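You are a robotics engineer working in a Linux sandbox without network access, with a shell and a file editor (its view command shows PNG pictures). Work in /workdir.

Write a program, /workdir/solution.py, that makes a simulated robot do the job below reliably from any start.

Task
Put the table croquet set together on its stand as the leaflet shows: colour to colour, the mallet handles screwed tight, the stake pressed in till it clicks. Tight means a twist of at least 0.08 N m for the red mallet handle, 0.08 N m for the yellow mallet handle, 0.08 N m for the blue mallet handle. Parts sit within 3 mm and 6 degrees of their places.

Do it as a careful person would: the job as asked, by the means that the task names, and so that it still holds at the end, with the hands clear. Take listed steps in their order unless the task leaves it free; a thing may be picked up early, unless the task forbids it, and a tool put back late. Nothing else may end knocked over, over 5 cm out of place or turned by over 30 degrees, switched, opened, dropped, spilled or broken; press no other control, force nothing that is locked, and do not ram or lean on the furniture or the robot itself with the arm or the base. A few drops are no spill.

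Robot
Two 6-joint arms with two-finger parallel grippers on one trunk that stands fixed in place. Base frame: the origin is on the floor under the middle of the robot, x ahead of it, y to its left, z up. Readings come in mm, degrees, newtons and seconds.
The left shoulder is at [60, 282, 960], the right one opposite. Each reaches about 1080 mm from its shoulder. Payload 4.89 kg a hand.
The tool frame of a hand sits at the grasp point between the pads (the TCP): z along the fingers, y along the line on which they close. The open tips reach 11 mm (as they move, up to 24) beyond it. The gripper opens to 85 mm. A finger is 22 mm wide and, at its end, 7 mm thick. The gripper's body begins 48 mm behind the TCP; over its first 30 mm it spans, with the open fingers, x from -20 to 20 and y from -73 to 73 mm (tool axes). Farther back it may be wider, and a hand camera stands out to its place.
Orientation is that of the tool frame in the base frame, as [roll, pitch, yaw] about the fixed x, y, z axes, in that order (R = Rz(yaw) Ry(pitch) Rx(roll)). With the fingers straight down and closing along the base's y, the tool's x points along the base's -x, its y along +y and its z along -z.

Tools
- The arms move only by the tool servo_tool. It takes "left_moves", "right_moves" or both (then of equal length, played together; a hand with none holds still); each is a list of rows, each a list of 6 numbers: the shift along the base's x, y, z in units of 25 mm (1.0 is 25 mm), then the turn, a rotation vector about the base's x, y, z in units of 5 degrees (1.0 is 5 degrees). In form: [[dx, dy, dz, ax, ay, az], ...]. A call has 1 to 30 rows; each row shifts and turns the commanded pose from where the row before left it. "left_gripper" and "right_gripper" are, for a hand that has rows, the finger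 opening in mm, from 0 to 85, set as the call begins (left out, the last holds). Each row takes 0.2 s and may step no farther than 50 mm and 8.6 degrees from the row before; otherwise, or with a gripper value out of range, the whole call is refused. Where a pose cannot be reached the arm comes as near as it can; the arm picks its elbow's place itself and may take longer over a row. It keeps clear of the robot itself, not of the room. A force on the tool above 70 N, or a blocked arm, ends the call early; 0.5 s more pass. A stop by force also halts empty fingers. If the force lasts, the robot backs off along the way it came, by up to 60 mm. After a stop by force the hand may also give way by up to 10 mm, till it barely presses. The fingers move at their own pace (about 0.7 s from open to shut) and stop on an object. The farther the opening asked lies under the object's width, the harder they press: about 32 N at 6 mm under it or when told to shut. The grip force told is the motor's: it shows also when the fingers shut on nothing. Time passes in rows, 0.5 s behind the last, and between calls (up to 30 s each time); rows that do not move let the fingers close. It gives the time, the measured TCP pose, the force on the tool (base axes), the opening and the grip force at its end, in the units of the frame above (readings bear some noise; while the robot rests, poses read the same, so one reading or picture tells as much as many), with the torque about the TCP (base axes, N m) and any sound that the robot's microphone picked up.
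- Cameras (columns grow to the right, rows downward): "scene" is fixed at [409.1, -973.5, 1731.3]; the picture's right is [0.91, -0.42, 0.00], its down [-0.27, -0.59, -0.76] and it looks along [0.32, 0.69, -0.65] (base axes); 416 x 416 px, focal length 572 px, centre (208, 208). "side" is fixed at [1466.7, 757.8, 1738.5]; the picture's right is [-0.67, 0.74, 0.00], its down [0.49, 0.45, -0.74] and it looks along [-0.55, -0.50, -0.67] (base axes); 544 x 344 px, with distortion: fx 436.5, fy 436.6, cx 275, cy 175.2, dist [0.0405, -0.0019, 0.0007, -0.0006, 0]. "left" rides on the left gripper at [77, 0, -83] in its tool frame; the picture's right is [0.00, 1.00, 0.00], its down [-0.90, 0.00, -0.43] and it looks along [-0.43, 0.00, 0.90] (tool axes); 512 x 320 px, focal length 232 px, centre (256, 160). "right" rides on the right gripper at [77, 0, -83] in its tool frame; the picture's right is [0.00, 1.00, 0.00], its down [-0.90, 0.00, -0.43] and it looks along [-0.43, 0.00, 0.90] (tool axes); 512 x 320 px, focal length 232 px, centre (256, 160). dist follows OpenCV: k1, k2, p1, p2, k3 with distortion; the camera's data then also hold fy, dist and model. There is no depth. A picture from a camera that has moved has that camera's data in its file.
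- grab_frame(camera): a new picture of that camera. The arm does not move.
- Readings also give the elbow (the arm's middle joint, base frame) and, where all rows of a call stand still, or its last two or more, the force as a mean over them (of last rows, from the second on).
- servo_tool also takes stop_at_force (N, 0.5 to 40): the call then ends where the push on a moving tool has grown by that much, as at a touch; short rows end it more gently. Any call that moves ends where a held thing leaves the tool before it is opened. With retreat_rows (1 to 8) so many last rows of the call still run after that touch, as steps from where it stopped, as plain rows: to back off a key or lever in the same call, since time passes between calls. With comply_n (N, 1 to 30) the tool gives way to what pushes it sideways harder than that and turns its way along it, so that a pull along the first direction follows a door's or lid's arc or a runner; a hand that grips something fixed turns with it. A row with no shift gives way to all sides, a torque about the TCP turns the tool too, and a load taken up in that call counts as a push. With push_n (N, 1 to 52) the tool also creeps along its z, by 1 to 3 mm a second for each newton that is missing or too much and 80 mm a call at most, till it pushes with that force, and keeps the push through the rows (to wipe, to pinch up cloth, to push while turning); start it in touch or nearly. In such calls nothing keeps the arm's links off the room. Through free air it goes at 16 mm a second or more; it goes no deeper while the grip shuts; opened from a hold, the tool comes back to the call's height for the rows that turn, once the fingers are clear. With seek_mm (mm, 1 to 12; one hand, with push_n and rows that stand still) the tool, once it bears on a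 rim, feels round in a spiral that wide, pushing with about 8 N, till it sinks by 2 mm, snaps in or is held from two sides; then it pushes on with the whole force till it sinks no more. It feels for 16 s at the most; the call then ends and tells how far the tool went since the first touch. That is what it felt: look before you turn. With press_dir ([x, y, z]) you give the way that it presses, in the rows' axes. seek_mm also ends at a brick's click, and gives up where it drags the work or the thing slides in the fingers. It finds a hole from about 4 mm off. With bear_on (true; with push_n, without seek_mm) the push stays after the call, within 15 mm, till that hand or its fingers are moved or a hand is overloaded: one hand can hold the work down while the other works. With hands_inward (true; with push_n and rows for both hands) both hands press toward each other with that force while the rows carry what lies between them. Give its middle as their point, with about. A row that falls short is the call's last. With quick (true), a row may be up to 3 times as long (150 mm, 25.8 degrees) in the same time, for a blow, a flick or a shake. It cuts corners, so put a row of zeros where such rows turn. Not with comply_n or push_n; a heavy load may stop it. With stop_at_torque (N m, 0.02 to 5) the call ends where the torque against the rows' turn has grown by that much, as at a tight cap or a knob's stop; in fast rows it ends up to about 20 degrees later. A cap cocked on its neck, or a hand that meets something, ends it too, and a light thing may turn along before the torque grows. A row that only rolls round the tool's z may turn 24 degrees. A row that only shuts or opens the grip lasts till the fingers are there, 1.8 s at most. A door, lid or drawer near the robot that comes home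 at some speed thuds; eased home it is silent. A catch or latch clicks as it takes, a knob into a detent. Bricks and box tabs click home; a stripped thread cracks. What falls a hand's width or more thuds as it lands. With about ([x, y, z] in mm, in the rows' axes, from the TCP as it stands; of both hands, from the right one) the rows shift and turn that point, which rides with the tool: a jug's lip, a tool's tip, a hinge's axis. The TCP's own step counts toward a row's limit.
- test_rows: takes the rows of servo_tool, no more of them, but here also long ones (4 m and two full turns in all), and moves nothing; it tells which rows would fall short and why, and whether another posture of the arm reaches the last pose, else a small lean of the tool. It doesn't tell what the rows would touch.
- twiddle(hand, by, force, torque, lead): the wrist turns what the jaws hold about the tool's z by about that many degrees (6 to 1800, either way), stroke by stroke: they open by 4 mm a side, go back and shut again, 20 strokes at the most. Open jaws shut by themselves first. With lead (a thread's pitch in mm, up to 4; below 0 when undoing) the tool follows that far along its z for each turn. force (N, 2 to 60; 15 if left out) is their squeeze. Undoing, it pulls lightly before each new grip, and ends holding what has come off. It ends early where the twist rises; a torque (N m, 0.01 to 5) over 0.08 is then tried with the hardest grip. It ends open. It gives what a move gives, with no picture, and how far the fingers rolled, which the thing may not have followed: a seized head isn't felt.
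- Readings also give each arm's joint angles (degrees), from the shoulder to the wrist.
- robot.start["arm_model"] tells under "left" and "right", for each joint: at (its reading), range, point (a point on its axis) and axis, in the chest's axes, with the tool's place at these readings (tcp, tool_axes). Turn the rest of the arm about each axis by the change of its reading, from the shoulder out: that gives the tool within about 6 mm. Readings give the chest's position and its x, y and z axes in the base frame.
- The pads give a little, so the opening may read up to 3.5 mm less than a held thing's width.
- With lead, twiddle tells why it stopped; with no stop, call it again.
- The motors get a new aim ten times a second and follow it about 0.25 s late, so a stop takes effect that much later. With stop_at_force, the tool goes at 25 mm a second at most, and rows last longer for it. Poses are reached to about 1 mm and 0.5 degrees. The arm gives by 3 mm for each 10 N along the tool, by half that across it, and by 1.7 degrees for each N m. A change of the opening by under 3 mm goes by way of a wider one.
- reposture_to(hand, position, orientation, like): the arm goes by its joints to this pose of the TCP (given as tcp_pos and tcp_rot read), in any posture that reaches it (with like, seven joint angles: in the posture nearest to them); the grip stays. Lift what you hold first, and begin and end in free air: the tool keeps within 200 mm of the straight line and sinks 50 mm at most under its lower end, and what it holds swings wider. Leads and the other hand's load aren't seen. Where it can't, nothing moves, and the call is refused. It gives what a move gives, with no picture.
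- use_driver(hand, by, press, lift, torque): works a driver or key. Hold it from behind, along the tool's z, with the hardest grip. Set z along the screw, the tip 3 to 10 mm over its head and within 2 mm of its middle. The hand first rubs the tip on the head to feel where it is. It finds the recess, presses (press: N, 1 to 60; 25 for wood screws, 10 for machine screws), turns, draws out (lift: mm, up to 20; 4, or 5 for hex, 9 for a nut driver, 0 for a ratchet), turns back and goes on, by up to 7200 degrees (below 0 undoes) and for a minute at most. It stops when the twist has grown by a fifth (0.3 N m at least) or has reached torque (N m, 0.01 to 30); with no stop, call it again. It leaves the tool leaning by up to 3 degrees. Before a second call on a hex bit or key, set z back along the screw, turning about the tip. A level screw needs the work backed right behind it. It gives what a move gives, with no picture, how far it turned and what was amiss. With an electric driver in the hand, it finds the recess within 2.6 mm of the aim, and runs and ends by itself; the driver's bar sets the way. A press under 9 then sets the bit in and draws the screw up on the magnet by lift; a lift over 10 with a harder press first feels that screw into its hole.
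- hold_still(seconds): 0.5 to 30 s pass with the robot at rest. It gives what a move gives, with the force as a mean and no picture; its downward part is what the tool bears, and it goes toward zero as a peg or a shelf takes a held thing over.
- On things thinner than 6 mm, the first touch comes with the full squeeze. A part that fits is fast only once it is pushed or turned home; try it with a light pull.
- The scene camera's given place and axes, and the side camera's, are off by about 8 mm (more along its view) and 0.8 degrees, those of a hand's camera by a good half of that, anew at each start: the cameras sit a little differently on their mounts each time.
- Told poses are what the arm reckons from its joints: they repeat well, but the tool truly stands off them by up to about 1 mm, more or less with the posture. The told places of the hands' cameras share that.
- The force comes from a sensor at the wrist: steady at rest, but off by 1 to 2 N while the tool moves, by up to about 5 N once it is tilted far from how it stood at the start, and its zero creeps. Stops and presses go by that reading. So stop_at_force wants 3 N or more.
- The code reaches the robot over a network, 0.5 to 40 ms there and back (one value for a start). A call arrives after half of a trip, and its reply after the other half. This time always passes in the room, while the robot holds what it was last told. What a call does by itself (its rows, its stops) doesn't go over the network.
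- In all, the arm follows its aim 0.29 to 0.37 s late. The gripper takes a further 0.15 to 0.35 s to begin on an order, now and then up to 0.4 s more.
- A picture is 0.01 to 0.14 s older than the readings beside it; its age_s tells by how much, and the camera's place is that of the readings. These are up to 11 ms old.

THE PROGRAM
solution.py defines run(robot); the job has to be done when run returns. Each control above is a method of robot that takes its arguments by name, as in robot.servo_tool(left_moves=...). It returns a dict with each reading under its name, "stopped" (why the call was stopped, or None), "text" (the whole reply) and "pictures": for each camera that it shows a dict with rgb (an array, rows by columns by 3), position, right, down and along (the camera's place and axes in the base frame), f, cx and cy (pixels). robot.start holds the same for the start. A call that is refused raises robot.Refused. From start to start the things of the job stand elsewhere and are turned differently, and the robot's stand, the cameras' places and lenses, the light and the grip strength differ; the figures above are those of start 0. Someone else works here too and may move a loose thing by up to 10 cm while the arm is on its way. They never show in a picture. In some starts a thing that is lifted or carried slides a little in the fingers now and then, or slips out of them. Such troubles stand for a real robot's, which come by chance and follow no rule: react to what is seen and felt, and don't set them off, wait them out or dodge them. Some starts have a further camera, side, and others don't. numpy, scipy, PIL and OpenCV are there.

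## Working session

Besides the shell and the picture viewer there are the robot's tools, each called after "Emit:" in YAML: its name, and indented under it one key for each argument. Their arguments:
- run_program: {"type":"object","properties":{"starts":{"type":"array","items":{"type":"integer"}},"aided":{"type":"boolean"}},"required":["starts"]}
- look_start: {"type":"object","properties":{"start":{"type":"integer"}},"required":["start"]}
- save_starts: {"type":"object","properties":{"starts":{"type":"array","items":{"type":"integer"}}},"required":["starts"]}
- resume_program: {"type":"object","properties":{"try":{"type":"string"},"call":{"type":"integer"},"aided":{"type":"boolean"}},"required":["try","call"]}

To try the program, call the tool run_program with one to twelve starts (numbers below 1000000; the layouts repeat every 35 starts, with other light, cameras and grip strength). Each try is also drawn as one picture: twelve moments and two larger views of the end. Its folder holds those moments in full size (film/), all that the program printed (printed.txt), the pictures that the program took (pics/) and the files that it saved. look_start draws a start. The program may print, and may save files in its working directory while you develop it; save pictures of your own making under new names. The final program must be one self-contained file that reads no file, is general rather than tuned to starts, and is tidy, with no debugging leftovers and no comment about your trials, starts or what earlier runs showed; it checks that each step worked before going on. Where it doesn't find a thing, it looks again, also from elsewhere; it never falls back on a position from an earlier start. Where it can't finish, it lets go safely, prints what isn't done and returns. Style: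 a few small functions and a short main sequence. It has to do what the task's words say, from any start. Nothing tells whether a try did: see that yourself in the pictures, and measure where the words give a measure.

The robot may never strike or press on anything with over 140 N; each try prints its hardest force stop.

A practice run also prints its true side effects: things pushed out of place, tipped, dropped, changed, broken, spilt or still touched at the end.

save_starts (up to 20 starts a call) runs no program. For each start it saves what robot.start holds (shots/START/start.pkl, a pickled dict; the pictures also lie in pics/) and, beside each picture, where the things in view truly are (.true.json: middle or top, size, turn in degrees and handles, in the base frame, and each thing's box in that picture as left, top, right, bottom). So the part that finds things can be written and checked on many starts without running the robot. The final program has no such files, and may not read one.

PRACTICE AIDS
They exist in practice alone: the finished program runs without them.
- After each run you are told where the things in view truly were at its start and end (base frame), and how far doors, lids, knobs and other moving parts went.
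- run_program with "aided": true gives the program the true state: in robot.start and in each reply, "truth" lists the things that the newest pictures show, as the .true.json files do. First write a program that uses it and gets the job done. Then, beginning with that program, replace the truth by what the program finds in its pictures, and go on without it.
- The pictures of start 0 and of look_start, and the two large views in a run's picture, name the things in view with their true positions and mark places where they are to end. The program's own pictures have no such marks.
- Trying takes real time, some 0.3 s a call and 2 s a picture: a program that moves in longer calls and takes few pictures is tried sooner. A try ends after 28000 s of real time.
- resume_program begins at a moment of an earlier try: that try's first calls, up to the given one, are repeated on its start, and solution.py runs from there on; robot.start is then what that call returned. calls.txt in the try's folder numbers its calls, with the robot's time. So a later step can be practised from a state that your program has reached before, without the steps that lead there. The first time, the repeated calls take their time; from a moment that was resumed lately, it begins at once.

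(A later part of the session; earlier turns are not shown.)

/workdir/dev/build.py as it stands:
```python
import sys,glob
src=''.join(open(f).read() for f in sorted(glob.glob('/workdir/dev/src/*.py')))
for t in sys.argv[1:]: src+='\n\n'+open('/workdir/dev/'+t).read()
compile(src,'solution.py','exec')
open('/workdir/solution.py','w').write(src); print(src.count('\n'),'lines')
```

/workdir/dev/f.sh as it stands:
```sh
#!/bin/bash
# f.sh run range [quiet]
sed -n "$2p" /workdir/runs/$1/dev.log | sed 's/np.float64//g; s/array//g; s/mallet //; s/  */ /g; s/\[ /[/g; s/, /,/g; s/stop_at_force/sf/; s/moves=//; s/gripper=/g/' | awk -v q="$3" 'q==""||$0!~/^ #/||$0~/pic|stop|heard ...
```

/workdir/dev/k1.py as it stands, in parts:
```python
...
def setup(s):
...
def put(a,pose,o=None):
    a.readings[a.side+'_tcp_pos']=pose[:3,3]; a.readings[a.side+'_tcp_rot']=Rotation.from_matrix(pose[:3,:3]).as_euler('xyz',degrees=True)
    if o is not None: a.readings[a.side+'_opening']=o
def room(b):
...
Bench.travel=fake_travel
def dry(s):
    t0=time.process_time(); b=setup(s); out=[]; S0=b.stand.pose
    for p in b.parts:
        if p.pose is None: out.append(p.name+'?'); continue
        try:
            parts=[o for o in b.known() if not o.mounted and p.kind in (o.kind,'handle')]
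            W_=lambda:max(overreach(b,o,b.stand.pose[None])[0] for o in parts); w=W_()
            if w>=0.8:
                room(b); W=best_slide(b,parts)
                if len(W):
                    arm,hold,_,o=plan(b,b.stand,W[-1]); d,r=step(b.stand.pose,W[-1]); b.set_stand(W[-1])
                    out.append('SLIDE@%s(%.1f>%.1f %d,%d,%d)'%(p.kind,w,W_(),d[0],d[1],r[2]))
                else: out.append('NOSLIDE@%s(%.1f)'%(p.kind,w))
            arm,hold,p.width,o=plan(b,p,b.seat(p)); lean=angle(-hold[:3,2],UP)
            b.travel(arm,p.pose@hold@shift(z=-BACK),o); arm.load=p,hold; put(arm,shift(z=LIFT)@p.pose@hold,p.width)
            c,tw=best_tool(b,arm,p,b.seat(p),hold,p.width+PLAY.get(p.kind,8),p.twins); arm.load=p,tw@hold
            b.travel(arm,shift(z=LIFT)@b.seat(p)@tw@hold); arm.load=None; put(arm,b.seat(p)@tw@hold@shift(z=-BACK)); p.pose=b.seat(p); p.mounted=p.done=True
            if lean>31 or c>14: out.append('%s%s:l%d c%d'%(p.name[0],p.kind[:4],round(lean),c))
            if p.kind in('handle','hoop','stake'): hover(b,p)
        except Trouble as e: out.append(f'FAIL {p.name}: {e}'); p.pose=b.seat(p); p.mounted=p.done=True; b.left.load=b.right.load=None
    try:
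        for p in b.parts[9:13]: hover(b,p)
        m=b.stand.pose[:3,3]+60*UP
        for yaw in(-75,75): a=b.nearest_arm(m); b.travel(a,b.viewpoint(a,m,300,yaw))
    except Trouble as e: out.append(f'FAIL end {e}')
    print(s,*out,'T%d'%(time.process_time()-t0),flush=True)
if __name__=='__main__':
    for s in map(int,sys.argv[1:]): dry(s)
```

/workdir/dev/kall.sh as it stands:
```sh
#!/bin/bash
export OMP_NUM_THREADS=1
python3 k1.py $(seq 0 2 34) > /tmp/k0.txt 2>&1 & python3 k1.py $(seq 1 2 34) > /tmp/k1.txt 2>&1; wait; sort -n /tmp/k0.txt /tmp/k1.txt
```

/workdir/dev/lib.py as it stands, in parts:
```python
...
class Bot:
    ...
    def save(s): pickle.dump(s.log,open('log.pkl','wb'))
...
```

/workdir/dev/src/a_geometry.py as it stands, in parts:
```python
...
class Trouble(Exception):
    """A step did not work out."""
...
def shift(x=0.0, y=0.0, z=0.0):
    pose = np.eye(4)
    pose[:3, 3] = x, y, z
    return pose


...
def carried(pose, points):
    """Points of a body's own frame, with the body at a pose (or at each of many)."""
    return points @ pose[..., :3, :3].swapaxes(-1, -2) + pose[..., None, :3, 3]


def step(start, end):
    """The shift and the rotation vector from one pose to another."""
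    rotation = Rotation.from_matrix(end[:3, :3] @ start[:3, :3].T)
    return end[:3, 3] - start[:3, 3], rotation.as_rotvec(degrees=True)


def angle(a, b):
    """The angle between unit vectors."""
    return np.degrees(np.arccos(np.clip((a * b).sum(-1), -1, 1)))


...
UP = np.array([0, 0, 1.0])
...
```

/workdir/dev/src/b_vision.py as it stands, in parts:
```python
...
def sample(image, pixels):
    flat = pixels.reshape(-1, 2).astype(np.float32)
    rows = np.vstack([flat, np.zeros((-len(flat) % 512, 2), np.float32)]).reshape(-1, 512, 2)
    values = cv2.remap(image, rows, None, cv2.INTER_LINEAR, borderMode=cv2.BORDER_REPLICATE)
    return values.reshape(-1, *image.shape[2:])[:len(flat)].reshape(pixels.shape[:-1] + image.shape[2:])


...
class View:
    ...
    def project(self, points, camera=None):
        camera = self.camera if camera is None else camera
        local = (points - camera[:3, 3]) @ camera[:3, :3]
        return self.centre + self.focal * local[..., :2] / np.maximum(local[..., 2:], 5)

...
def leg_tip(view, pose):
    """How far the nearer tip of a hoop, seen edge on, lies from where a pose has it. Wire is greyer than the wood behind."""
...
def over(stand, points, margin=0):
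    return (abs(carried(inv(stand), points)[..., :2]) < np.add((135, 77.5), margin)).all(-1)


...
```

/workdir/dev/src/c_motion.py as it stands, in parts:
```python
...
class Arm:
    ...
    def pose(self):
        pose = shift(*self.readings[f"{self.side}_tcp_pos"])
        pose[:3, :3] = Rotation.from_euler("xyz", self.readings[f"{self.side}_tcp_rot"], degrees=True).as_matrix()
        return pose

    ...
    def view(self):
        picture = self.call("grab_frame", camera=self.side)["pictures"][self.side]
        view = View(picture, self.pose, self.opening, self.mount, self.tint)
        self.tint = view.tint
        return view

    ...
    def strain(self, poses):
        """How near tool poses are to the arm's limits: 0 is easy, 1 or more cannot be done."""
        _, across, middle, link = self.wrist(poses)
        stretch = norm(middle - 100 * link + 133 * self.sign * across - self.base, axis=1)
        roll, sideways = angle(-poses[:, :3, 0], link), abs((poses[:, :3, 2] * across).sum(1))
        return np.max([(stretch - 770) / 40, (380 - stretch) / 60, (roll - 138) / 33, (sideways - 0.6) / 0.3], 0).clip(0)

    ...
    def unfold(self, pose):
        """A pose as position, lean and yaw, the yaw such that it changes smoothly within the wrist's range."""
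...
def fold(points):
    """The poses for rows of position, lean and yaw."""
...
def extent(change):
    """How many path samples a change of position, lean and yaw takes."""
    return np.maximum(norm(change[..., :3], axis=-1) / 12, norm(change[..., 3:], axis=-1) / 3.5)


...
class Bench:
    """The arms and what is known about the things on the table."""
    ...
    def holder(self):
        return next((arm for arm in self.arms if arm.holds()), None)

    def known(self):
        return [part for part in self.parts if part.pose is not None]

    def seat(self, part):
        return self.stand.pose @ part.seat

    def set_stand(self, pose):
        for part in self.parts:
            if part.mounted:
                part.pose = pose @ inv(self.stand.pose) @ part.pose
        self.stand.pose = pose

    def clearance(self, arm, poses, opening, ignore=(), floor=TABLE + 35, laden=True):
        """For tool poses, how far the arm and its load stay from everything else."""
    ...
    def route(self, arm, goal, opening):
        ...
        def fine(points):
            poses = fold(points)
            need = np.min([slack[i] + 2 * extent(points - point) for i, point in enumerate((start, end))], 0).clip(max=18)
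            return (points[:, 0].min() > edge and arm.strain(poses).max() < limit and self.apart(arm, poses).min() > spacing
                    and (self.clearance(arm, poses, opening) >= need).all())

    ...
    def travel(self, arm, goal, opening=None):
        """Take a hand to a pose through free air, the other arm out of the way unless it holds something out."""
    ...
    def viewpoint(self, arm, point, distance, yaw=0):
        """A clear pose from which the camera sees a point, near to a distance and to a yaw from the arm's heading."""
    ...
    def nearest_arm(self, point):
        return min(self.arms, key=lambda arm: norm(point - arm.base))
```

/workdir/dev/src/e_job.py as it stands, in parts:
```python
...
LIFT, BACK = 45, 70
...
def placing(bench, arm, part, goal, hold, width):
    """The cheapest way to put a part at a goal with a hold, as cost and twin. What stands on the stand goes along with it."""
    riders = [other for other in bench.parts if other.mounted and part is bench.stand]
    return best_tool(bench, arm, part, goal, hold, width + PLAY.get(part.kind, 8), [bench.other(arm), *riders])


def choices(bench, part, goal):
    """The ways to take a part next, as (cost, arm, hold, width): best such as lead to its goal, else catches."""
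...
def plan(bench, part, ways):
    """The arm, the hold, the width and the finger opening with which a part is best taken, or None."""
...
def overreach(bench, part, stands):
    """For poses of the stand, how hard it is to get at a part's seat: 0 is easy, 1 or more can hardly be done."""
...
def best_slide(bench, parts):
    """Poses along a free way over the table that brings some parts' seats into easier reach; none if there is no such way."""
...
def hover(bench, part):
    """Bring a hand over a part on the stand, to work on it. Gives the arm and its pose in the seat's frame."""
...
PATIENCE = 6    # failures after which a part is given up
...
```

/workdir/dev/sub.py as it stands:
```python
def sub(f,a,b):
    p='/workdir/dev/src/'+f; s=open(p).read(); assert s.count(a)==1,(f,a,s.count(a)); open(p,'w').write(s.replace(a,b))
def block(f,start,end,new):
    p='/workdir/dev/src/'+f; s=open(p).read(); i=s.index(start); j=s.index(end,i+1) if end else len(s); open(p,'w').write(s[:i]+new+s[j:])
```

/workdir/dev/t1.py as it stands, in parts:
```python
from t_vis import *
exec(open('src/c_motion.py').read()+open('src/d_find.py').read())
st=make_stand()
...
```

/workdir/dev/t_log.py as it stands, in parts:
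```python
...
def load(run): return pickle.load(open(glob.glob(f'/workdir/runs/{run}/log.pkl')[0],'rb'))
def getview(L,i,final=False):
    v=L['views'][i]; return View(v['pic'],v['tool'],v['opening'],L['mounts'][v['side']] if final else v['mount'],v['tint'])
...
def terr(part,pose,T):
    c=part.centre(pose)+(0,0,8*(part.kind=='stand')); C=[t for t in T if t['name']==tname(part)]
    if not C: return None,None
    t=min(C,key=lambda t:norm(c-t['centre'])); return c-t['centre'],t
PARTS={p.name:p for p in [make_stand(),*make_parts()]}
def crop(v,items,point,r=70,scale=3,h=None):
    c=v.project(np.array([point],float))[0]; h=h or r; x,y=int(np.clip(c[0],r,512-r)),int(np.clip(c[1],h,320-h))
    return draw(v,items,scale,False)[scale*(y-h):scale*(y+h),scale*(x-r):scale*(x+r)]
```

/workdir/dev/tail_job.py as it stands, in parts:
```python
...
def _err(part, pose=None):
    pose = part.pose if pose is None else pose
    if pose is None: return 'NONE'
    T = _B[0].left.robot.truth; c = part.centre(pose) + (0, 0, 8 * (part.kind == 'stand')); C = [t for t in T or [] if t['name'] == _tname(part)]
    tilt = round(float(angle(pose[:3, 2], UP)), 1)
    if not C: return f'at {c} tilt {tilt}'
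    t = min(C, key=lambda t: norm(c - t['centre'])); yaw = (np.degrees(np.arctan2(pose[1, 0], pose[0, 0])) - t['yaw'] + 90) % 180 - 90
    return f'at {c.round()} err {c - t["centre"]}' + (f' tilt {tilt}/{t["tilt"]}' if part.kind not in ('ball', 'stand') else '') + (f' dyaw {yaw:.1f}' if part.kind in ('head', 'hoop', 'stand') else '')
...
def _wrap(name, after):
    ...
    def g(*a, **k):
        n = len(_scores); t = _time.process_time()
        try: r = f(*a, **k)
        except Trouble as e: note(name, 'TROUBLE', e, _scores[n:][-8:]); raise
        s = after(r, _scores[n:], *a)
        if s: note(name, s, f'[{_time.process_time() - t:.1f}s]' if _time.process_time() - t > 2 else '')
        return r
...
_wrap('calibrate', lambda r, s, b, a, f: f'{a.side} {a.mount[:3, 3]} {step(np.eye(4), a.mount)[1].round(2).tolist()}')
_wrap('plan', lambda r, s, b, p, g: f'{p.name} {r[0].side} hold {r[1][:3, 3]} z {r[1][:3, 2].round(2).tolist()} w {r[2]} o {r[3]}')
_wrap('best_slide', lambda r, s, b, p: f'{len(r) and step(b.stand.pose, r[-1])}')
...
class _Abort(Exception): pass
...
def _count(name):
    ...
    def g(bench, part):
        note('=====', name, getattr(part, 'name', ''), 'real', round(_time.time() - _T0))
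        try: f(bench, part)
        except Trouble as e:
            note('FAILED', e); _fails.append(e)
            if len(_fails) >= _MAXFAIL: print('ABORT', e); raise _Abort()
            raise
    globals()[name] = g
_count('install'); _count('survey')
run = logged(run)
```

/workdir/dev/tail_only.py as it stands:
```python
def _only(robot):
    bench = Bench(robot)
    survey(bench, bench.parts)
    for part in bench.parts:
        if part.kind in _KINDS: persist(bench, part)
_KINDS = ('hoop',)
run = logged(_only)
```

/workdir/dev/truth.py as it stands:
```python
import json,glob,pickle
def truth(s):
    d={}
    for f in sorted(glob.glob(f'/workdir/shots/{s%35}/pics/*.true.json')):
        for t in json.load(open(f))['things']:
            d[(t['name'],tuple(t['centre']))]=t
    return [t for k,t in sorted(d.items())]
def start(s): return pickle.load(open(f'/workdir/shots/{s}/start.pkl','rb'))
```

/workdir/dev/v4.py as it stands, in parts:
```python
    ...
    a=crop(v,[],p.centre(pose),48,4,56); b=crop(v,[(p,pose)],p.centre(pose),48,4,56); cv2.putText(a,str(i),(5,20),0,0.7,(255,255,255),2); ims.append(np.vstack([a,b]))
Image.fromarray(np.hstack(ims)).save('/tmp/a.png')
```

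```bash
cd /workdir/dev; python3 - <<'E'
from sub import *
block('b_vision.py','def leg_tip(','def over(','''def leg_tip(view, pose):
    """How far the nearer tip of a hoop, seen edge on, lies from where a pose has it: across the wire, then along it."""
    def wire(x, y):
        points = np.stack(np.broadcast_arrays(x * np.sign((inv(pose) @ view.camera)[0, 3]), y, 0), -1)
        return sample(view.paint["wire"], view.project(carried(pose, points)))

    offsets, stretch = np.arange(-9, 9.1, 0.25)[:, None], np.arange(0.5, 4, 0.5)
    centred = sum(weight * wire(10 + 2 * stretch, offsets / 2 + y) for y, weight in ((-2.4, -1), (-1.2, 1), (1.2, 1), (2.4, -1)))
    across = offsets[centred.mean(1).argmax(), 0] / 2 if centred.mean(1).max() > 0.6 else 0
    ending = (wire(23 + offsets - stretch, across) - wire(23 + offsets + stretch, across)).mean(1)
    along = offsets[ending.argmax(), 0] if ending.max() > 0.7 else 0
    return along * np.sign((inv(pose) @ view.camera)[0, 3]), across, 0


''')
E
cat > lt.py <<'E'
from t5 import *
from PIL import Image
ims=[]
for a in sys.argv[1:]:
    run,i=a.split(':'); i=int(i); L=load(run)
    v=getview(L,i); n,h=L['views'][i]['load']; pose=v.tool@inv(h); d=leg_tip(v,pose); print(a,d, terr(PARTS[n],pose,L['views'][i]['truth'])[0]@pose[:3,:3])
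    near=np.sign((inv(pose)@v.camera)[0,3]); tip=carried(pose,np.array([[near*21,0,0.]]))[0]
    A=crop(v,[(PARTS[n],pose@shift(*d))],tip,30,6,40); v.rgb=np.repeat(v.paint['wire'][...,None],3,2)*255; B=crop(v,[(PARTS[n],pose@shift(*d))],tip,30,6,40); ims.append(np.hstack([A,B]))
Image.fromarray(np.hstack(ims)).save('/tmp/a.png')
E
python3 lt.py 025_start114:19 025_start114:28; grep -n see_load /workdir/runs/025_start116/dev.log
```

```text
025_start114:19 (0.5, -1.25, 0) [-1.2 -0.  -0.3]
025_start114:28 (-1.5, -1.375, 0) [ 0.5 -0.1 -0.3]
149:see_load [0.22] at [896.  30. 840.] err [-2.6 -7.6 -0.4] tilt 0.3/14 dyaw 0.6 hold [ 3.4  2.6 76.1] 
```

View /tmp/a.png

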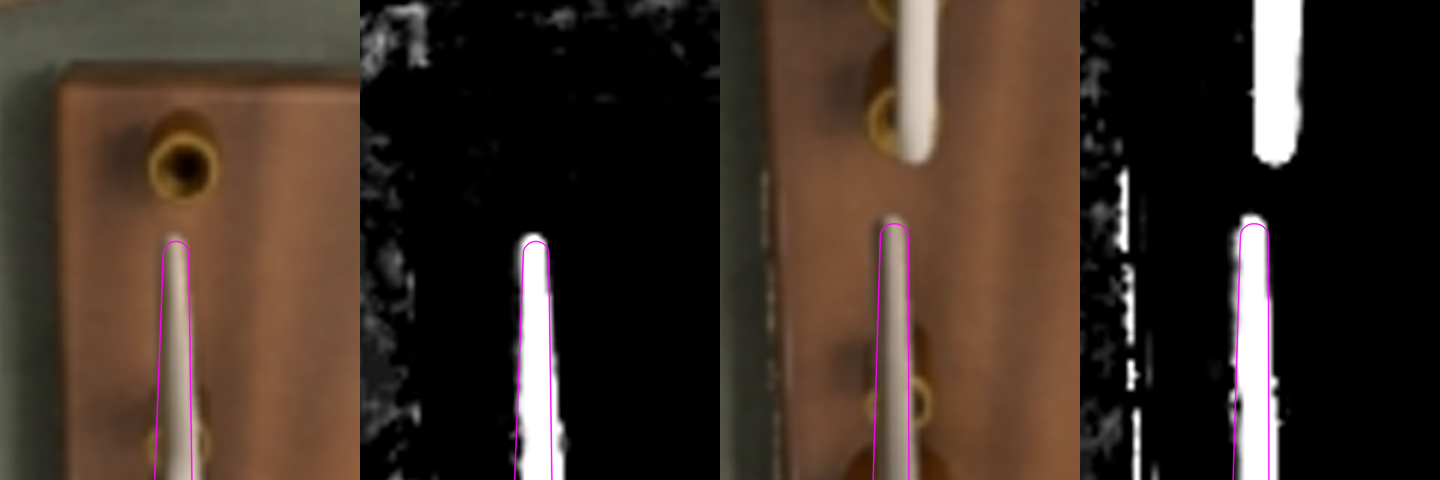

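```bash
cd /workdir/dev; python3 - <<'E'
from sub import *
sub('b_vision.py','ending = (wire(23 + offsets - stretch, across) - wire(23 + offsets + stretch, across)).mean(1)','ending = (wire(23.5 + offsets - stretch, across) - wire(23.5 + offsets + stretch, across)).mean(1)')
s=open('tail_job.py').read()
s=s.replace("""_wrap('plan', lambda r, s, b, p, g: f'{p.name} {r[0].side} hold {r[1][:3, 3]} z {r[1][:3, 2].round(2).tolist()} w {r[2]} o {r[3]}')""",
"""_wrap('plan', lambda r, s, b, p, g: f'{p.name} {r[0].side} hold {r[1][:3, 3]} z {r[1][:3, 2].round(2).tolist()} w {r[2]} o {r[3]}' if r else f'{p.name} NO PLAN of {len(g)}')
_wrap('leg_tip', lambda r, s, v, p: f'{r}')
_wrap('hold_out', lambda r, s, b, g, w: f'{g.side} {g.pose[:3, 3]} z {g.pose[:3, 2].round(2).tolist()}')
_wrap('study', lambda r, s, b, v, p: b.holder() and f'{p.name} {_err(p)}')
_wrap('grasp', lambda r, s, b, p, g: f'{p.name} tare {r[2]:.1f} o {r[0].opening}')
_wrap('put_down', lambda r, s, b, a: f'{a.side}')""")
s=s.replace("_count('install'); _count('survey')","_count('install'); _count('survey'); _count('recover')")
open('tail_job.py','w').write(s)
open('tail_only.py','w').write('''_next_part = next_part
def next_part(bench):
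    return next((p for p in bench.parts if p.kind in _KINDS and not p.done and p.failures < PATIENCE), None)
_KINDS = ('hoop',)
''')
s=open('k1.py').read()
i=s.index('def dry(s):'); j=s.index("if __name__")
s=s[:i]+'''def dry(s):
    t0=time.process_time(); b=setup(s); out=[]; S0=b.stand.pose
    for p in b.parts:
        if p.pose is None: out.append(p.name+'?'); continue
        try:
            for _ in range(3 if p.kind in ('head','ball','handle') else 0):
                parts=[o for o in b.known() if not o.mounted and p.kind in (o.kind,'handle')]
                W_=lambda:max(overreach(b,o,b.stand.pose[None])[0] for o in parts); w=W_()
                if w<0.8: break
                room(b); W=best_slide(b,parts)
                if len(W):
                    arm,hold,_,o=plan(b,b.stand,choices(b,b.stand,W[-1])); d,r=step(b.stand.pose,W[-1]); b.set_stand(W[-1])
                    out.append('SLIDE@%s(%.1f>%.1f %d,%d,%d)'%(p.kind,w,W_(),d[0],d[1],r[2]))
                else: out.append('NOSLIDE@%s(%.1f)'%(p.kind,w)); break
            ch=plan(b,p,choices(b,p,b.seat(p)))
            if not ch: raise Trouble('noplan')
            arm,hold,arm.width,o=ch; lean=angle(-hold[:3,2],UP)
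            b.travel(arm,p.pose@hold@shift(z=-BACK),o); arm.load=p,hold; put(arm,shift(z=LIFT)@p.pose@hold,arm.width)
            c,tw=placing(b,arm,p,b.seat(p),hold,arm.width); arm.load=p,tw@hold
            if not np.isfinite(c) or hold[2,2]>-0.4: raise Trouble('HANDOVER')
            b.travel(arm,shift(z=LIFT)@b.seat(p)@tw@hold); arm.load=None; put(arm,b.seat(p)@tw@hold@shift(z=-BACK)); p.pose=b.seat(p); p.mounted=p.done=True
            if lean>31 or c>14: out.append('%s%s:l%d c%d'%(p.name[0],p.kind[:4],round(lean),c))
            if p.kind in('handle','hoop','stake'): hover(b,p)
        except Trouble as e: out.append(f'FAIL {p.name}: {e}'); p.pose=b.seat(p); p.mounted=p.done=True; b.left.load=b.right.load=None
    try:
        for p in b.parts[9:13]: hover(b,p)
        m=b.stand.pose[:3,3]+60*UP
        for yaw in(-75,75): a=b.nearest_arm(m); b.travel(a,b.viewpoint(a,m,300,yaw))
    except Trouble as e: out.append(f'FAIL end {e}')
    print(s,*out,'T%d'%(time.process_time()-t0),flush=True)
'''+s[j:]
open('k1.py','w').write(s)
E
time timeout 570 ./kall.sh
```

```text
0 SLIDE@ball(2.7>0.3 -75,45,-18) T26
1 bhead:l15 c14 T8
2 bhead:l30 c17 SLIDE@ball(0.8>0.2 0,0,36) T9
3 bhead:l15 c14 SLIDE@ball(2.3>0.4 -15,60,26) T11
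4 bhead:l0 c15 SLIDE@ball(1.5>0.0 -45,-15,26) T9
5 rhead:l30 c19 yhead:l15 c14 SLIDE@ball(2.2>0.3 -60,-60,9) SLIDE@handle(1.5>0.2 -90,0,0) T16
6 FAIL stake: there is no clear way for the arm T42
7 T38
8 SLIDE@ball(1.8>0.0 -120,0,0) T9
9 SLIDE@handle(3.7>2.0 -45,-15,-26) NOSLIDE@handle(2.0) NOSLIDE@handle(2.0) NOSLIDE@handle(2.0) T30
10 SLIDE@handle(1.5>0.5 -30,-30,0) T8
11 SLIDE@head(0.9>0.3 -75,0,0) SLIDE@handle(0.9>0.5 15,30,-26) T47
12 SLIDE@ball(1.4>0.2 15,60,26) T11
13 bhead:l15 c21 SLIDE@ball(2.5>0.0 -60,60,36) T27
14 SLIDE@handle(4.2>0.5 -120,-75,-18) T18
15 SLIDE@ball(1.3>0.3 -60,-15,-9) T43
16 rhead:l30 c18 SLIDE@ball(1.4>0.1 -45,0,9) T9
17 SLIDE@head(1.5>0.2 -120,-15,18) T10
18 yhead:l15 c14 T10
19 SLIDE@handle(0.8>0.2 -60,0,0) T14
20 SLIDE@ball(0.8>0.3 -15,15,0) T35
21 SLIDE@ball(0.9>0.0 -90,-90,-53) FAIL stake: there is no clear way for the arm T43
22 SLIDE@head(1.0>0.5 -30,-30,9) bhead:l15 c20 SLIDE@ball(0.8>0.3 -15,0,-9) SLIDE@handle(0.9>0.3 -30,0,0) T21
23 SLIDE@handle(1.1>0.2 -45,-45,-62) T10
24 SLIDE@ball(1.2>0.0 -60,0,-18) FAIL stake: there is no clear way for the arm T48
25 rhead:l30 c18 SLIDE@handle(1.1>0.3 -15,15,-18) T24
26 yhead:l30 c17 SLIDE@handle(1.4>0.4 0,-60,-9) T27
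27 SLIDE@ball(1.1>0.0 -105,-75,0) T13
28 SLIDE@handle(1.5>0.4 -60,-45,0) T8
29 T26
30 bhead:l15 c15 SLIDE@handle(0.9>0.3 -45,0,0) T16
31 T5
32 SLIDE@ball(0.9>0.1 -30,-30,-18) hhoop:l45 c22 T14
33 SLIDE@ball(1.9>0.2 -90,0,0) T6
34 bhead:l0 c15 SLIDE@ball(1.3>0.0 -45,0,18) T9
real	6m37.824s
user	11m50.393s
sys	0m9.430s
```

```bash
cd /workdir/dev; cat > k3.py <<'E'
from k1 import *
import k1,pickle
_route=Bench.route
def route(self,arm,goal,opening):
    t=time.process_time()
    try: r=_route(self,arm,goal,opening); ok=True
    except Trouble: ok=False
    t=time.process_time()-t
    if t>3 or not ok:
        a,e=arm.unfold(arm.pose),arm.unfold(goal); E=fold(np.array([a,e]))
        print(self.s,'OK' if ok else 'FAIL','%.0fs'%t,arm.side,arm.load and arm.load[0].name,a,e,'strain',arm.strain(E).round(2).tolist(),'clear',self.clearance(arm,E,opening),'stand',self.stand.pose[:2,3],round(np.degrees(np.arctan2(*self.stand.pose[1::-1,0]))),flush=True)
        import copy; b=copy.copy(self); b.rolls=None
        for x in b.arms: x.robot=None
        pickle.dump((b,arm.side,goal,opening),open('/tmp/route_%d_%d.pkl'%(self.s,int(abs(e[0]+a[1]))),'wb'))
    if not ok: raise Trouble('no way')
    return r
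Bench.route=route
if __name__=='__main__':
    for s in map(int,sys.argv[1:]): dry(s)
E
export OMP_NUM_THREADS=1; (python3 k3.py 6 21 7 11 > /tmp/k0.txt 2>&1 &  python3 k3.py 24 15 20 0 > /tmp/k1.txt 2>&1; wait); cat /tmp/k0.txt /tmp/k1.txt | cut -c1-250
```

```text
6 FAIL 36s right stake [ 865. -430.  892.    0.   -0.  -15.] [642.2 -45.9 905.    0.   -0.   19. ] strain [0.0, 0.0] clear [76.  17.5] stand [697. -27.] -71
6 FAIL stake: no way T42
21 FAIL 38s right stake [ 915. -380.  892.    0.   -0.    0.] [784.3  36.  905.    0.   -0.   44. ] strain [0.0, 0.0] clear [76.  17.5] stand [728.  22.] 104
21 SLIDE@ball(0.9>0.0 -90,-90,-53) FAIL stake: no way T47
7 OK 4s right hoop 1 [ 754.  -187.6  869.2   15.    -0.    90. ] [864.7  28.  881.2  -7.5 -13.  -30. ] strain [0.0, 0.6] clear [65. 29.] stand [747.  29.] 150
7 OK 9s left hoop 2 [ 679.  -185.   869.5   -0.    -0.   -90. ] [816.7  55.7 881.5  -0.   -0.  -30. ] strain [0.01, 0.0] clear [63.6 13. ] stand [747.  29.] 150
7 OK 9s right hoop 3 [ 754.  -295.   869.5   -0.    -0.   -90. ] [735.3 102.7 881.5  -0.   -0.  -30. ] strain [0.0, 0.0] clear [72. 29.] stand [747.  29.] 150
7 OK 8s right hoop 4 [ 678.  -295.   869.5   -0.    -0.   -90. ] [685.1 131.7 881.5  -0.   -0.  -30. ] strain [0.0, 0.0] clear [72. 13.] stand [747.  29.] 150
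7 T40
11 OK 8s right hoop 1 [ 804.  -237.6  869.2   15.    -0.    90. ] [887.5   7.2 881.2  -6.6 -13.5 -26. ] strain [0.0, 0.72] clear [65. 29.] stand [770.   0.] 154
11 OK 7s right hoop 2 [ 729.  -237.6  869.2   15.    -0.    90. ] [835.3  32.7 881.2  -6.6 -13.5 -26. ] strain [0.0, 0.0] clear [65. 13.] stand [770.   0.] 154
11 OK 13s right hoop 3 [ 803.  -345.   869.5   -0.    -0.   -90. ] [753.2  72.7 881.5  -0.   -0.  -26. ] strain [0.0, 0.0] clear [72. 29.] stand [770.   0.] 154
11 OK 8s right stake [ 915. -380.  892.    0.   -0.    0.] [795.4  52.1 905.    0.   -0.   19. ] strain [0.0, 0.41] clear [71.5 17.5] stand [770.   0.] 154
11 SLIDE@head(0.9>0.3 -75,0,0) SLIDE@handle(0.9>0.5 15,30,-26) T46
24 FAIL 41s right stake [ 865. -430.  892.    0.   -0.  -15.] [676.2 -15.7 905.    0.   -0.   22. ] strain [0.0, 0.0] clear [76.  17.5] stand [730.   6.] -68
24 SLIDE@ball(1.2>0.0 -60,0,-18) FAIL stake: no way T47
15 OK 5s right hoop 1 [ 754.  -237.6  869.2   15.    -0.    90. ] [849.7  36.1 881.2  -1.8 -14.9  -7. ] strain [0.0, 0.0] clear [65. 29.] stand [741.  -9.] 173
15 OK 10s right hoop 2 [ 679.  -235.   869.5    0.    -0.    90. ] [794.7  42.8 881.5  -0.   -0.   -7. ] strain [0.0, 0.14] clear [65. 13.] stand [741.  -9.] 173
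15 OK 20s right stake [ 865. -380.  892.    0.   -0.    0.] [748.1  48.6 905.    0.   -0.   23. ] strain [0.0, 0.0] clear [76.  17.5] stand [741.  -9.] 173
15 SLIDE@ball(1.3>0.3 -60,-15,-9) T44
20 OK 4s right hoop 2 [ 670.  -286.   869.5    0.    -0.    90. ] [806.9 -23.4 881.5  -0.   -0.  -59. ] strain [0.0, 0.0] clear [65. 13.] stand [733. -13.] 121
20 OK 6s right hoop 3 [ 745.  -396.   869.5   -0.    -0.   -90. ] [758.5  57.2 881.5  -0.   -0.  -59. ] strain [0.0, 0.0] clear [72. 29.] stand [733. -13.] 121
20 OK 13s right hoop 4 [ 670.  -396.   869.5   -0.    -0.   -90. ] [728.6 106.9 881.5  -0.   -0.  -59. ] strain [0.0, 0.0] clear [72. 13.] stand [733. -13.] 121
20 SLIDE@ball(0.8>0.3 -15,15,0) T35
0 OK 4s right None [785.2  65.3 914.   -0.    0.  112. ] [ 727.  -392.   894.5   -0.    -0.   -90. ] strain [0.43, 0.0] clear [49.7 56. ] stand [749.   0.] 112
0 OK 8s right hoop 4 [ 727.  -392.   869.5   -0.    -0.   -90. ] [763.4 119.1 881.5   0.    0.  112. ] strain [0.0, 0.58] clear [72. 13.] stand [749.   0.] 112
0 OK 3s right stake [ 913. -427.  892.    0.   -0.  -15.] [802.8  21.7 905.   -0.   -0.   -8. ] strain [0.0, 0.17] clear [76.  17.5] stand [749.   0.] 112
0 SLIDE@ball(2.7>0.3 -75,45,-18) T26
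```

```bash
cd /workdir/dev; python3 - <<'E'
from sub import *
sub('c_motion.py','slack[i] + 2 * extent(points - point) for','slack[i] + 2 * (extent(points - point) - 3).clip(0) for')
E
export OMP_NUM_THREADS=1; (python3 k3.py 6 21 7 11 > /tmp/k0.txt 2>&1 &  python3 k3.py 24 15 20 0 > /tmp/k1.txt 2>&1; wait); cat /tmp/k0.txt /tmp/k1.txt | cut -c1-200
```

```text
6 T6
21 SLIDE@ball(0.9>0.0 -90,-90,-53) T8
7 OK 4s right hoop 1 [ 754.  -187.6  869.2   15.    -0.    90. ] [864.7  28.  881.2  -7.5 -13.  -30. ] strain [0.0, 0.6] clear [65. 29.] stand [747.  29.] 150
7 OK 9s left hoop 2 [ 679.  -185.   869.5   -0.    -0.   -90. ] [816.7  55.7 881.5  -0.   -0.  -30. ] strain [0.01, 0.0] clear [63.6 13. ] stand [747.  29.] 150
7 OK 9s right hoop 3 [ 754.  -295.   869.5   -0.    -0.   -90. ] [735.3 102.7 881.5  -0.   -0.  -30. ] strain [0.0, 0.0] clear [72. 29.] stand [747.  29.] 150
7 OK 6s right stake [ 865. -330.  892.    0.   -0.    0.] [776.   79.2 905.    0.   -0.   30. ] strain [0.0, 0.38] clear [76.  17.5] stand [747.  29.] 150
7 T37
11 OK 8s right hoop 1 [ 804.  -237.6  869.2   15.    -0.    90. ] [887.5   7.2 881.2  -6.6 -13.5 -26. ] strain [0.0, 0.72] clear [65. 29.] stand [770.   0.] 154
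11 OK 6s right hoop 2 [ 729.  -237.6  869.2   15.    -0.    90. ] [835.3  32.7 881.2  -6.6 -13.5 -26. ] strain [0.0, 0.0] clear [65. 13.] stand [770.   0.] 154
11 OK 11s right hoop 3 [ 803.  -345.   869.5   -0.    -0.   -90. ] [753.2  72.7 881.5  -0.   -0.  -26. ] strain [0.0, 0.0] clear [72. 29.] stand [770.   0.] 154
11 OK 4s right stake [ 915. -380.  892.    0.   -0.    0.] [795.4  52.1 905.    0.   -0.   19. ] strain [0.0, 0.41] clear [71.5 17.5] stand [770.   0.] 154
11 SLIDE@head(0.9>0.3 -75,0,0) SLIDE@handle(0.9>0.5 15,30,-26) T40
24 SLIDE@ball(1.2>0.0 -60,0,-18) T7
15 OK 5s right hoop 1 [ 754.  -237.6  869.2   15.    -0.    90. ] [849.7  36.1 881.2  -1.8 -14.9  -7. ] strain [0.0, 0.0] clear [65. 29.] stand [741.  -9.] 173
15 OK 10s right hoop 2 [ 679.  -235.   869.5    0.    -0.    90. ] [794.7  42.8 881.5  -0.   -0.   -7. ] strain [0.0, 0.14] clear [65. 13.] stand [741.  -9.] 173
15 SLIDE@ball(1.3>0.3 -60,-15,-9) T23
20 OK 5s right hoop 2 [ 670.  -286.   869.5    0.    -0.    90. ] [806.9 -23.4 881.5  -0.   -0.  -59. ] strain [0.0, 0.0] clear [65. 13.] stand [733. -13.] 121
20 OK 6s right hoop 3 [ 745.  -396.   869.5   -0.    -0.   -90. ] [758.5  57.2 881.5  -0.   -0.  -59. ] strain [0.0, 0.0] clear [72. 29.] stand [733. -13.] 121
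20 OK 12s right hoop 4 [ 670.  -396.   869.5   -0.    -0.   -90. ] [728.6 106.9 881.5  -0.   -0.  -59. ] strain [0.0, 0.0] clear [72. 13.] stand [733. -13.] 121
20 SLIDE@ball(0.8>0.3 -15,15,0) T32
0 OK 4s right hoop 4 [ 727.  -392.   869.5   -0.    -0.   -90. ] [763.4 119.1 881.5   0.    0.  112. ] strain [0.0, 0.58] clear [72. 13.] stand [749.   0.] 112
0 SLIDE@ball(2.7>0.3 -75,45,-18) T14
```

```bash
cd /workdir/dev; python3 build.py tail_log.py tail_job.py
```

```text
1452 lines
```

Emit:
run_program:
  starts: [114,116,118,154]
  aided: true

```text
start 114: the program ran to its end; ended at 257 s after 117 calls; force stops 0; side effects: none; picture: runs/026_start114/film.png
truly, at the start (base frame, mm): croquet stand middle [861.0, 108.0, 758.0], turned 90.0 degrees; red mallet head middle [680.0, 294.0, 753.0], turned -23.0 degrees; red croquet ball middle [647.0, 617.0, 756.0], turned 115.0 degrees; yellow mallet head middle [613.0, 502.0, 758.0], turned -100.0 degrees; yellow croquet ball middle [725.0, 138.0, 756.0], turned 130.0 degrees; blue mallet head middle [650.0, 215.0, 753.0], turned -135.0 degrees; blue croquet ball middle [750.0, 522.0, 764.0], turned -42.0 degrees; wire hoop middle [677.0, -127.0, 782.0], turned -92.0 degrees; wire hoop middle [752.0, -130.0, 782.0], turned -92.0 degrees; wire hoop middle [673.0, -237.0, 782.0], turned -92.0 degrees; wire hoop middle [748.0, -240.0, 782.0], turned -92.0 degrees; red mallet handle middle [860.0, -219.0, 849.0], turned -92.0 degrees; yellow mallet handle middle [865.0, -99.0, 849.0], turned -92.0 degrees; blue mallet handle middle [862.0, -159.0, 849.0], turned -92.0 degrees; striped stake middle [858.0, -279.0, 803.0], turned -92.0 degrees; croquet parts board middle [775.0, 470.0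, 746.0], turned -90.0 degrees
truly, at the end (base frame, mm): croquet stand middle [861.0, 108.0, 758.0], turned 90.0 degrees; red mallet head middle [812.0, 20.0, 773.0], turned -90.0 degrees; red croquet ball middle [647.0, 617.0, 756.0], turned 115.0 degrees; yellow mallet head middle [811.0, 108.0, 773.0], turned 91.0 degrees; yellow croquet ball middle [725.0, 138.0, 756.0], turned 130.0 degrees; blue mallet head middle [811.0, 195.0, 773.0], turned 90.0 degrees; blue croquet ball middle [750.0, 522.0, 764.0], turned -42.0 degrees; wire hoop middle [677.0, -127.0, 782.0], turned -92.0 degrees; wire hoop middle [752.0, -130.0, 782.0], turned -92.0 degrees; wire hoop middle [673.0, -237.0, 782.0], turned -92.0 degrees; wire hoop middle [748.0, -240.0, 782.0], turned -92.0 degrees; red mallet handle middle [860.0, -219.0, 849.0], turned -92.0 degrees; yellow mallet handle middle [865.0, -99.0, 849.0], turned -92.0 degrees; blue mallet handle middle [862.0, -159.0, 849.0], turned -92.0 degrees; striped stake middle [858.0, -279.0, 803.0], turned -92.0 degrees; croquet parts board middle [775.0, 470.0, 746.0], turned -90.0 degrees
red ball: there is no place to look from
red ball: there is no place to look from
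red ball: there is no place to look from
red ball: there is no place to look from
ABORT there is no place to look from
t):
  File "solution.py", line 1394, in run
    try: main(Spy(robot))
         ~~~~^^^^^^^^^^^^
  File "solution.py", line 1347, in run
    assemble(bench)
    ~~~~~~~~^^^^^^^
  File "solution.py", line 1338, in assemble
    if not attempt(install, part.name, bench, part):
           ~~~~~~~^^^^^^^^^^^^^^^^^^^^^^^^^^^^^^^^^
  File "solution.py", line 1311, in attempt
    step(*arguments)
    ~~~~^^^^^^^^^^^^
  File "solution.py", line 1448, in g
    if len(_fails) >= _MAXFAIL: print('ABORT', e); raise _Abort()
                                                   ^^^^^^^^^^^^^^
<run_path>._Abort

start 116: the program ran to its end; ended at 551 s after 256 calls; force stops 0; side effects: none; picture: runs/026_start116/film.png
truly, at the start (base frame, mm): croquet stand middle [830.0, -30.0, 758.0], turned -179.0 degrees; red mallet head middle [689.0, 271.0, 761.0], turned -78.0 degrees; red croquet ball middle [817.0, 119.0, 756.0], turned 17.0 degrees; yellow mallet head middle [824.0, 295.0, 761.0], turned 95.0 degrees; yellow croquet ball middle [702.0, 95.0, 756.0], turned 8.0 degrees; blue mallet head middle [926.0, 315.0, 761.0], turned -138.0 degrees; blue croquet ball middle [868.0, 486.0, 764.0], turned 14.0 degrees; wire hoop middle [729.0, -235.0, 782.0], turned -90.0 degrees; wire hoop middle [804.0, -235.0, 782.0], turned -90.0 degrees; wire hoop middle [728.0, -345.0, 782.0], turned -90.0 degrees; wire hoop middle [803.0, -345.0, 782.0], turned -90.0 degrees; red mallet handle middle [915.0, -320.0, 849.0], turned -90.0 degrees; yellow mallet handle middle [915.0, -200.0, 849.0], turned -90.0 degrees; blue mallet handle middle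 [915.0, -260.0, 849.0], turned -90.0 degrees; striped stake middle [915.0, -380.0, 803.0], turned -90.0 degrees; croquet parts board middle [828.0, 367.0, 746.0], turned -90.0 degrees
truly, at the end (base frame, mm): croquet stand middle [797.0, -27.0, 758.0], turned 155.0 degrees; red mallet head middle [855.0, -110.0, 773.0], turned -25.0 degrees; red croquet ball middle [880.0, -60.0, 778.0], turned 29.0 degrees; yellow mallet head middle [776.0, -72.0, 773.0], turned 155.0 degrees; yellow croquet ball middle [800.0, -22.0, 778.0], turned 13.0 degrees; blue mallet head middle [697.0, -36.0, 773.0], turned 155.0 degrees; blue croquet ball middle [720.0, 15.0, 778.0], turned -71.0 degrees; wire hoop middle [729.0, -235.0, 782.0], turned -90.0 degrees; wire hoop middle [804.0, -235.0, 782.0], turned -90.0 degrees; wire hoop middle [728.0, -345.0, 782.0], turned -90.0 degrees; wire hoop middle [803.0, -345.0, 782.0], turned -90.0 degrees; red mallet handle middle [855.0, -110.0, 884.0], turned -82.0 degrees; yellow mallet handle middle [915.0, -200.0, 849.0], turned -90.0 degrees; blue mallet handle middle [915.0, -260.0, 849.0], turned -90.0 degrees; striped stake middle [915.0, -380.0, 803.0], turned -90.0 degrees; croquet parts board middle [828.0, 367.0, 746.0], turned -90.0 degrees
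red mallet handle: no hand can get at it
red mallet handle: no hand can get at it
red mallet handle: no hand can get at it
red mallet handle: no hand can get at it
ABORT no hand can get at it
t):
  File "solution.py", line 1394, in run
    try: main(Spy(robot))
         ~~~~^^^^^^^^^^^^
  File "solution.py", line 1347, in run
    assemble(bench)
    ~~~~~~~~^^^^^^^
  File "solution.py", line 1338, in assemble
    if not attempt(install, part.name, bench, part):
           ~~~~~~~^^^^^^^^^^^^^^^^^^^^^^^^^^^^^^^^^
  File "solution.py", line 1311, in attempt
    step(*arguments)
    ~~~~^^^^^^^^^^^^
  File "solution.py", line 1448, in g
    if len(_fails) >= _MAXFAIL: print('ABORT', e); raise _Abort()
                                                   ^^^^^^^^^^^^^^
<run_path>._Abort

start 118: the program ran to its end; ended at 826 s after 292 calls; force stops 0; side effects: none; picture: runs/026_start118/film.png
truly, at the start (base frame, mm): croquet stand middle [840.0, -14.0, 758.0], turned 6.0 degrees; red mallet head middle [786.0, 276.0, 758.0], turned -55.0 degrees; red croquet ball middle [623.0, 229.0, 756.0], turned 73.0 degrees; yellow mallet head middle [754.0, 202.0, 753.0], turned -172.0 degrees; yellow croquet ball middle [910.0, 211.0, 756.0], turned 22.0 degrees; blue mallet head middle [886.0, 500.0, 761.0], turned 167.0 degrees; blue croquet ball middle [599.0, 494.0, 756.0], turned -165.0 degrees; wire hoop middle [679.0, -185.0, 782.0], turned -90.0 degrees; wire hoop middle [754.0, -185.0, 782.0], turned -90.0 degrees; wire hoop middle [678.0, -295.0, 782.0], turned -90.0 degrees; wire hoop middle [754.0, -295.0, 782.0], turned -90.0 degrees; red mallet handle middle [865.0, -270.0, 849.0], turned -90.0 degrees; yellow mallet handle middle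 [865.0, -150.0, 849.0], turned -90.0 degrees; blue mallet handle middle [865.0, -210.0, 849.0], turned -90.0 degrees; striped stake middle [865.0, -330.0, 803.0], turned -90.0 degrees; croquet parts board middle [775.0, -240.0, 751.0], turned -90.0 degrees
truly, at the end (base frame, mm): croquet stand middle [753.0, 1.0, 758.0], turned 15.0 degrees; red mallet head middle [655.0, 27.0, 773.0], turned 16.0 degrees; red croquet ball middle [669.0, -27.0, 778.0], turned 56.0 degrees; yellow mallet head middle [740.0, 50.0, 773.0], turned -164.0 degrees; yellow croquet ball middle [754.0, -4.0, 778.0], turned 7.0 degrees; blue mallet head middle [825.0, 72.0, 773.0], turned 16.0 degrees; blue croquet ball middle [839.0, 18.0, 778.0], turned 119.0 degrees; wire hoop middle [722.0, -65.0, 794.0], turned -165.0 degrees; wire hoop middle [666.0, -80.0, 794.0], turned -165.0 degrees; wire hoop middle [868.0, -27.0, 794.0], turned -165.0 degrees; wire hoop middle [813.0, -44.0, 794.0], turned 15.0 degrees; red mallet handle middle [655.0, 27.0, 875.0], turned -59.0 degrees; yellow mallet handle middle [740.0, 50.0, 875.0], turned -72.0 degrees; blue mallet handle middle [825.0, 72.0, 875.0], turned -60.0 degrees; striped stake middle [767.0, -55.0, 816.0], turned -76.0 degrees; croquet parts board middle [789.0, 418.0, 746.0], turned -92.0 degrees
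The set is together.

start 154: the program ran to its end; ended at 1020 s after 387 calls; force stops 0; side effects: none; picture: runs/026_start154/film.png
truly, at the start (base frame, mm): croquet stand middle [829.0, 168.0, 758.0], turned 111.0 degrees; red mallet head middle [756.0, 428.0, 761.0], turned 42.0 degrees; red croquet ball middle [895.0, 369.0, 764.0], turned 81.0 degrees; yellow mallet head middle [709.0, 564.0, 761.0], turned 10.0 degrees; yellow croquet ball middle [666.0, 57.0, 756.0], turned -121.0 degrees; blue mallet head middle [662.0, 496.0, 761.0], turned -28.0 degrees; blue croquet ball middle [960.0, 488.0, 764.0], turned -95.0 degrees; wire hoop middle [730.0, -128.0, 782.0], turned -93.0 degrees; wire hoop middle [805.0, -132.0, 782.0], turned -93.0 degrees; wire hoop middle [724.0, -238.0, 782.0], turned -93.0 degrees; wire hoop middle [798.0, -242.0, 782.0], turned -93.0 degrees; red mallet handle middle [911.0, -224.0, 849.0], turned -93.0 degrees; yellow mallet handle middle [918.0, -104.0, 849.0], turned -93.0 degrees; blue mallet handle middle [915.0, -164.0, 849.0], turned -93.0 degrees; striped stake middle [908.0, -284.0, 803.0], turned -93.0 degrees; croquet parts board middle [823.0, -188.0, 751.0], turned -93.0 degrees
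truly, at the end (base frame, mm): croquet stand middle [724.0, 95.0, 758.0], turned 94.0 degrees; red mallet head middle [680.0, 4.0, 773.0], turned -85.0 degrees; red croquet ball middle [736.0, 8.0, 778.0], turned 59.0 degrees; yellow mallet head middle [674.0, 92.0, 773.0], turned -85.0 degrees; yellow croquet ball middle [730.0, 96.0, 778.0], turned -117.0 degrees; blue mallet head middle [668.0, 180.0, 773.0], turned -85.0 degrees; blue croquet ball middle [724.0, 184.0, 778.0], turned -155.0 degrees; wire hoop middle [785.0, 52.0, 794.0], turned -86.0 degrees; wire hoop middle [790.0, -6.0, 794.0], turned -86.0 degrees; wire hoop middle [775.0, 204.0, 794.0], turned -86.0 degrees; wire hoop middle [780.0, 146.0, 794.0], turned -86.0 degrees; red mallet handle middle [680.0, 4.0, 875.0], turned -69.0 degrees; yellow mallet handle middle [674.0, 92.0, 875.0], turned -73.0 degrees; blue mallet handle middle [668.0, 180.0, 875.0], turned -72.0 degrees; striped stake middle [782.0, 99.0, 816.0], turned -30.0 degrees; croquet parts board middle [815.0, 468.0, 746.0], turned -89.0 degrees
hoop 4: it does not sit in its place
The set is together.
```

```bash
cd /workdir/dev; ./f.sh 026_start114 1,2000 q | grep -v "^search\|#" | sed -n '3,200p' | tail -32; ./f.sh 026_start116 1,2000 q | grep -v "^search\|#" | grep -A30 "install red handle" | head -50
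```

```text
 File "solution.py",line 1045,in approach
 study(bench,bench.look(bench.nearest_arm(part.centre()),part.centre(),200,60 * attempt),part)
 ~~~~~~~~~~^^^^^^^^^^^^^^^^^^^^^^^^^^^^^^^^^^^^^^^^^^^^^^^^^^^^^^^^^^^^^^^^^^^^
 File "solution.py",line 774,in look
 self.travel(arm,self.viewpoint(arm,point,distance,yaw))
 ~~~~~~~~~~~~~~^^^^^^^^^^^^^^^^^^^^^^^^^^^
 File "solution.py",line 770,in viewpoint
 raise Trouble("there is no place to look from")
<run_path>.Trouble: there is no place to look from

During handling of the above exception,another exception occurred:

Traceback (most recent call last):
 File "solution.py",line 1394,in run
 try: main(Spy(robot))
 ~~~~^^^^^^^^^^^^
 File "solution.py",line 1347,in run
 assemble(bench)
 ~~~~~~~~^^^^^^^
 File "solution.py",line 1338,in assemble
 if not attempt(install,part.name,bench,part):
 ~~~~~~~^^^^^^^^^^^^^^^^^^^^^^^^^^^^^^^^^
 File "solution.py",line 1311,in attempt
 step(*arguments)
 ~~~~^^^^^^^^^^^^
 File "solution.py",line 1448,in g
 if len(_fails) >= _MAXFAIL: print('ABORT',e); raise _Abort()
 ^^^^^^^^^^^^^^
<run_path>._Abort

real time 435 cpu 53

===== install red handle real 522
===== survey real 522
in_seat red ball [0.78] [-0.2 0.3 -0.2] lean -0.0 at [868. 23. 778.] err [-0.2 -0.2 -0.2] 
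in_seat yellow ball [0.74] [-0.1 0.1 -0.3] lean 0.0 at [781. 7. 778.] err [-0.9 -0.2 -0.3] 
in_seat blue ball [0.82] [-0.1 0. -0.3] lean -0.0 at [695. -9. 778.] err [-0.4 -0.2 -0.3] 
best_slide (([15.,-30.,0.]),([0.,0.,-36.])) 
plan stand right hold [0. 50. 45.] z [-0.0,0.0,-1.0] w 35.6 o 43.6 
see stand [0.86] at [783. -1. 758.] err [0.3 -1.5 0. ] dyaw 0.4 
grasp stand tare -0.4 o 35.5 
see stand [0.75] at [798. -29. 758.] err [0.9 -2. -0. ] dyaw -0.2 
plan red handle right hold [-2.6 0. 187.7] z [0.26,0.0,-0.97] w 16 o 34 
see red handle [0.8] at [916. -322. 849.] err [0.6 -2.4 0. ] tilt 0.0/0 
grasp red handle tare -0.3 o 16.0 
see_load [0.79] at [856. -112. 929.] err [1.2 -1.9 -0.1] tilt 0.5/1 hold [3.7 1.2 187.7] 
see stand [0.85] at [798. -29. 758.] err [0.9 -2.5 -0. ] dyaw -0.1 
FAILED no hand can get at it
===== recover red handle real 649
===== survey real 649
in_seat red ball [0.76] [0.1 0.2 -0.2] lean 0.0 at [879. -59. 778.] err [-0.7 0.7 -0.2] 
in_seat yellow ball [0.74] [0. 0.3 -0.4] lean -0.0 at [800. -22. 778.] err [-0.4 -0.3 -0.4] 
in_seat blue ball [0.76] [0. 0.1 -0.3] lean -0.0 at [720. 15. 778.] err [-0. 0.1 -0.3] 
===== install red handle real 690
FAILED no hand can get at it
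===== recover red handle real 690
===== survey real 690
in_seat red ball [0.78] [0.1 0. -0.3] lean 0.0 at [880. -61. 778.] err [-0.1 -1.3 -0.3] 
in_seat yellow ball [0.78] [0.2 0.1 -0.4] lean -0.0 at [800. -24. 778.] err [0.2 -1.8 -0.4] 
in_seat blue ball [0.76] [0.2 0.1 -0.3] lean 0.0 at [721. 14. 778.] err [0.6 -1.2 -0.3] 
===== install red handle real 737
FAILED no hand can get at it
===== recover red handle real 737
===== survey real 737
in_seat red ball [0.76] [0.1 0. -0.3] lean 0.0 at [880. -62. 778.] err [-0.1 -1.5 -0.3] 
in_seat yellow ball [0.74] [0.3 0.1 -0.3] lean -0.0 at [800. -24. 778.] err [0.2 -1.9 -0.3] 
in_seat blue ball [0.73] [0.3 0.1 -0.3] lean 0.0 at [721. 14. 778.] err [0.6 -1.3 -0.3] 
===== install red handle real 779
FAILED no hand can get at it
===== recover red handle real 779
===== survey real 779
in_seat red ball [0.82] [0. 0. -0.2] lean 0.0 at [879. -60. 778.] err [-0.8 0.4 -0.2] 
in_seat yellow ball [0.74] [-0.1 0.3 -0.4] lean 0.0 at [799. -23. 778.] err [-0.6 -0.6 -0.4] 
in_seat blue ball [0.77] [-0.1 0.1 -0.3] lean -0.0 at [720. 15. 778.] err [-0.1 -0.1 -0.3] 
===== install red handle real 811
FAILED no hand can get at it
Traceback (most recent call last):
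 File "solution.py",line 1445,in g
 try: f(bench,part)
 ~^^^^^^^^^^^^^
 File "solution.py",line 1294,in install
 FINISH[part.kind](bench,part)
```

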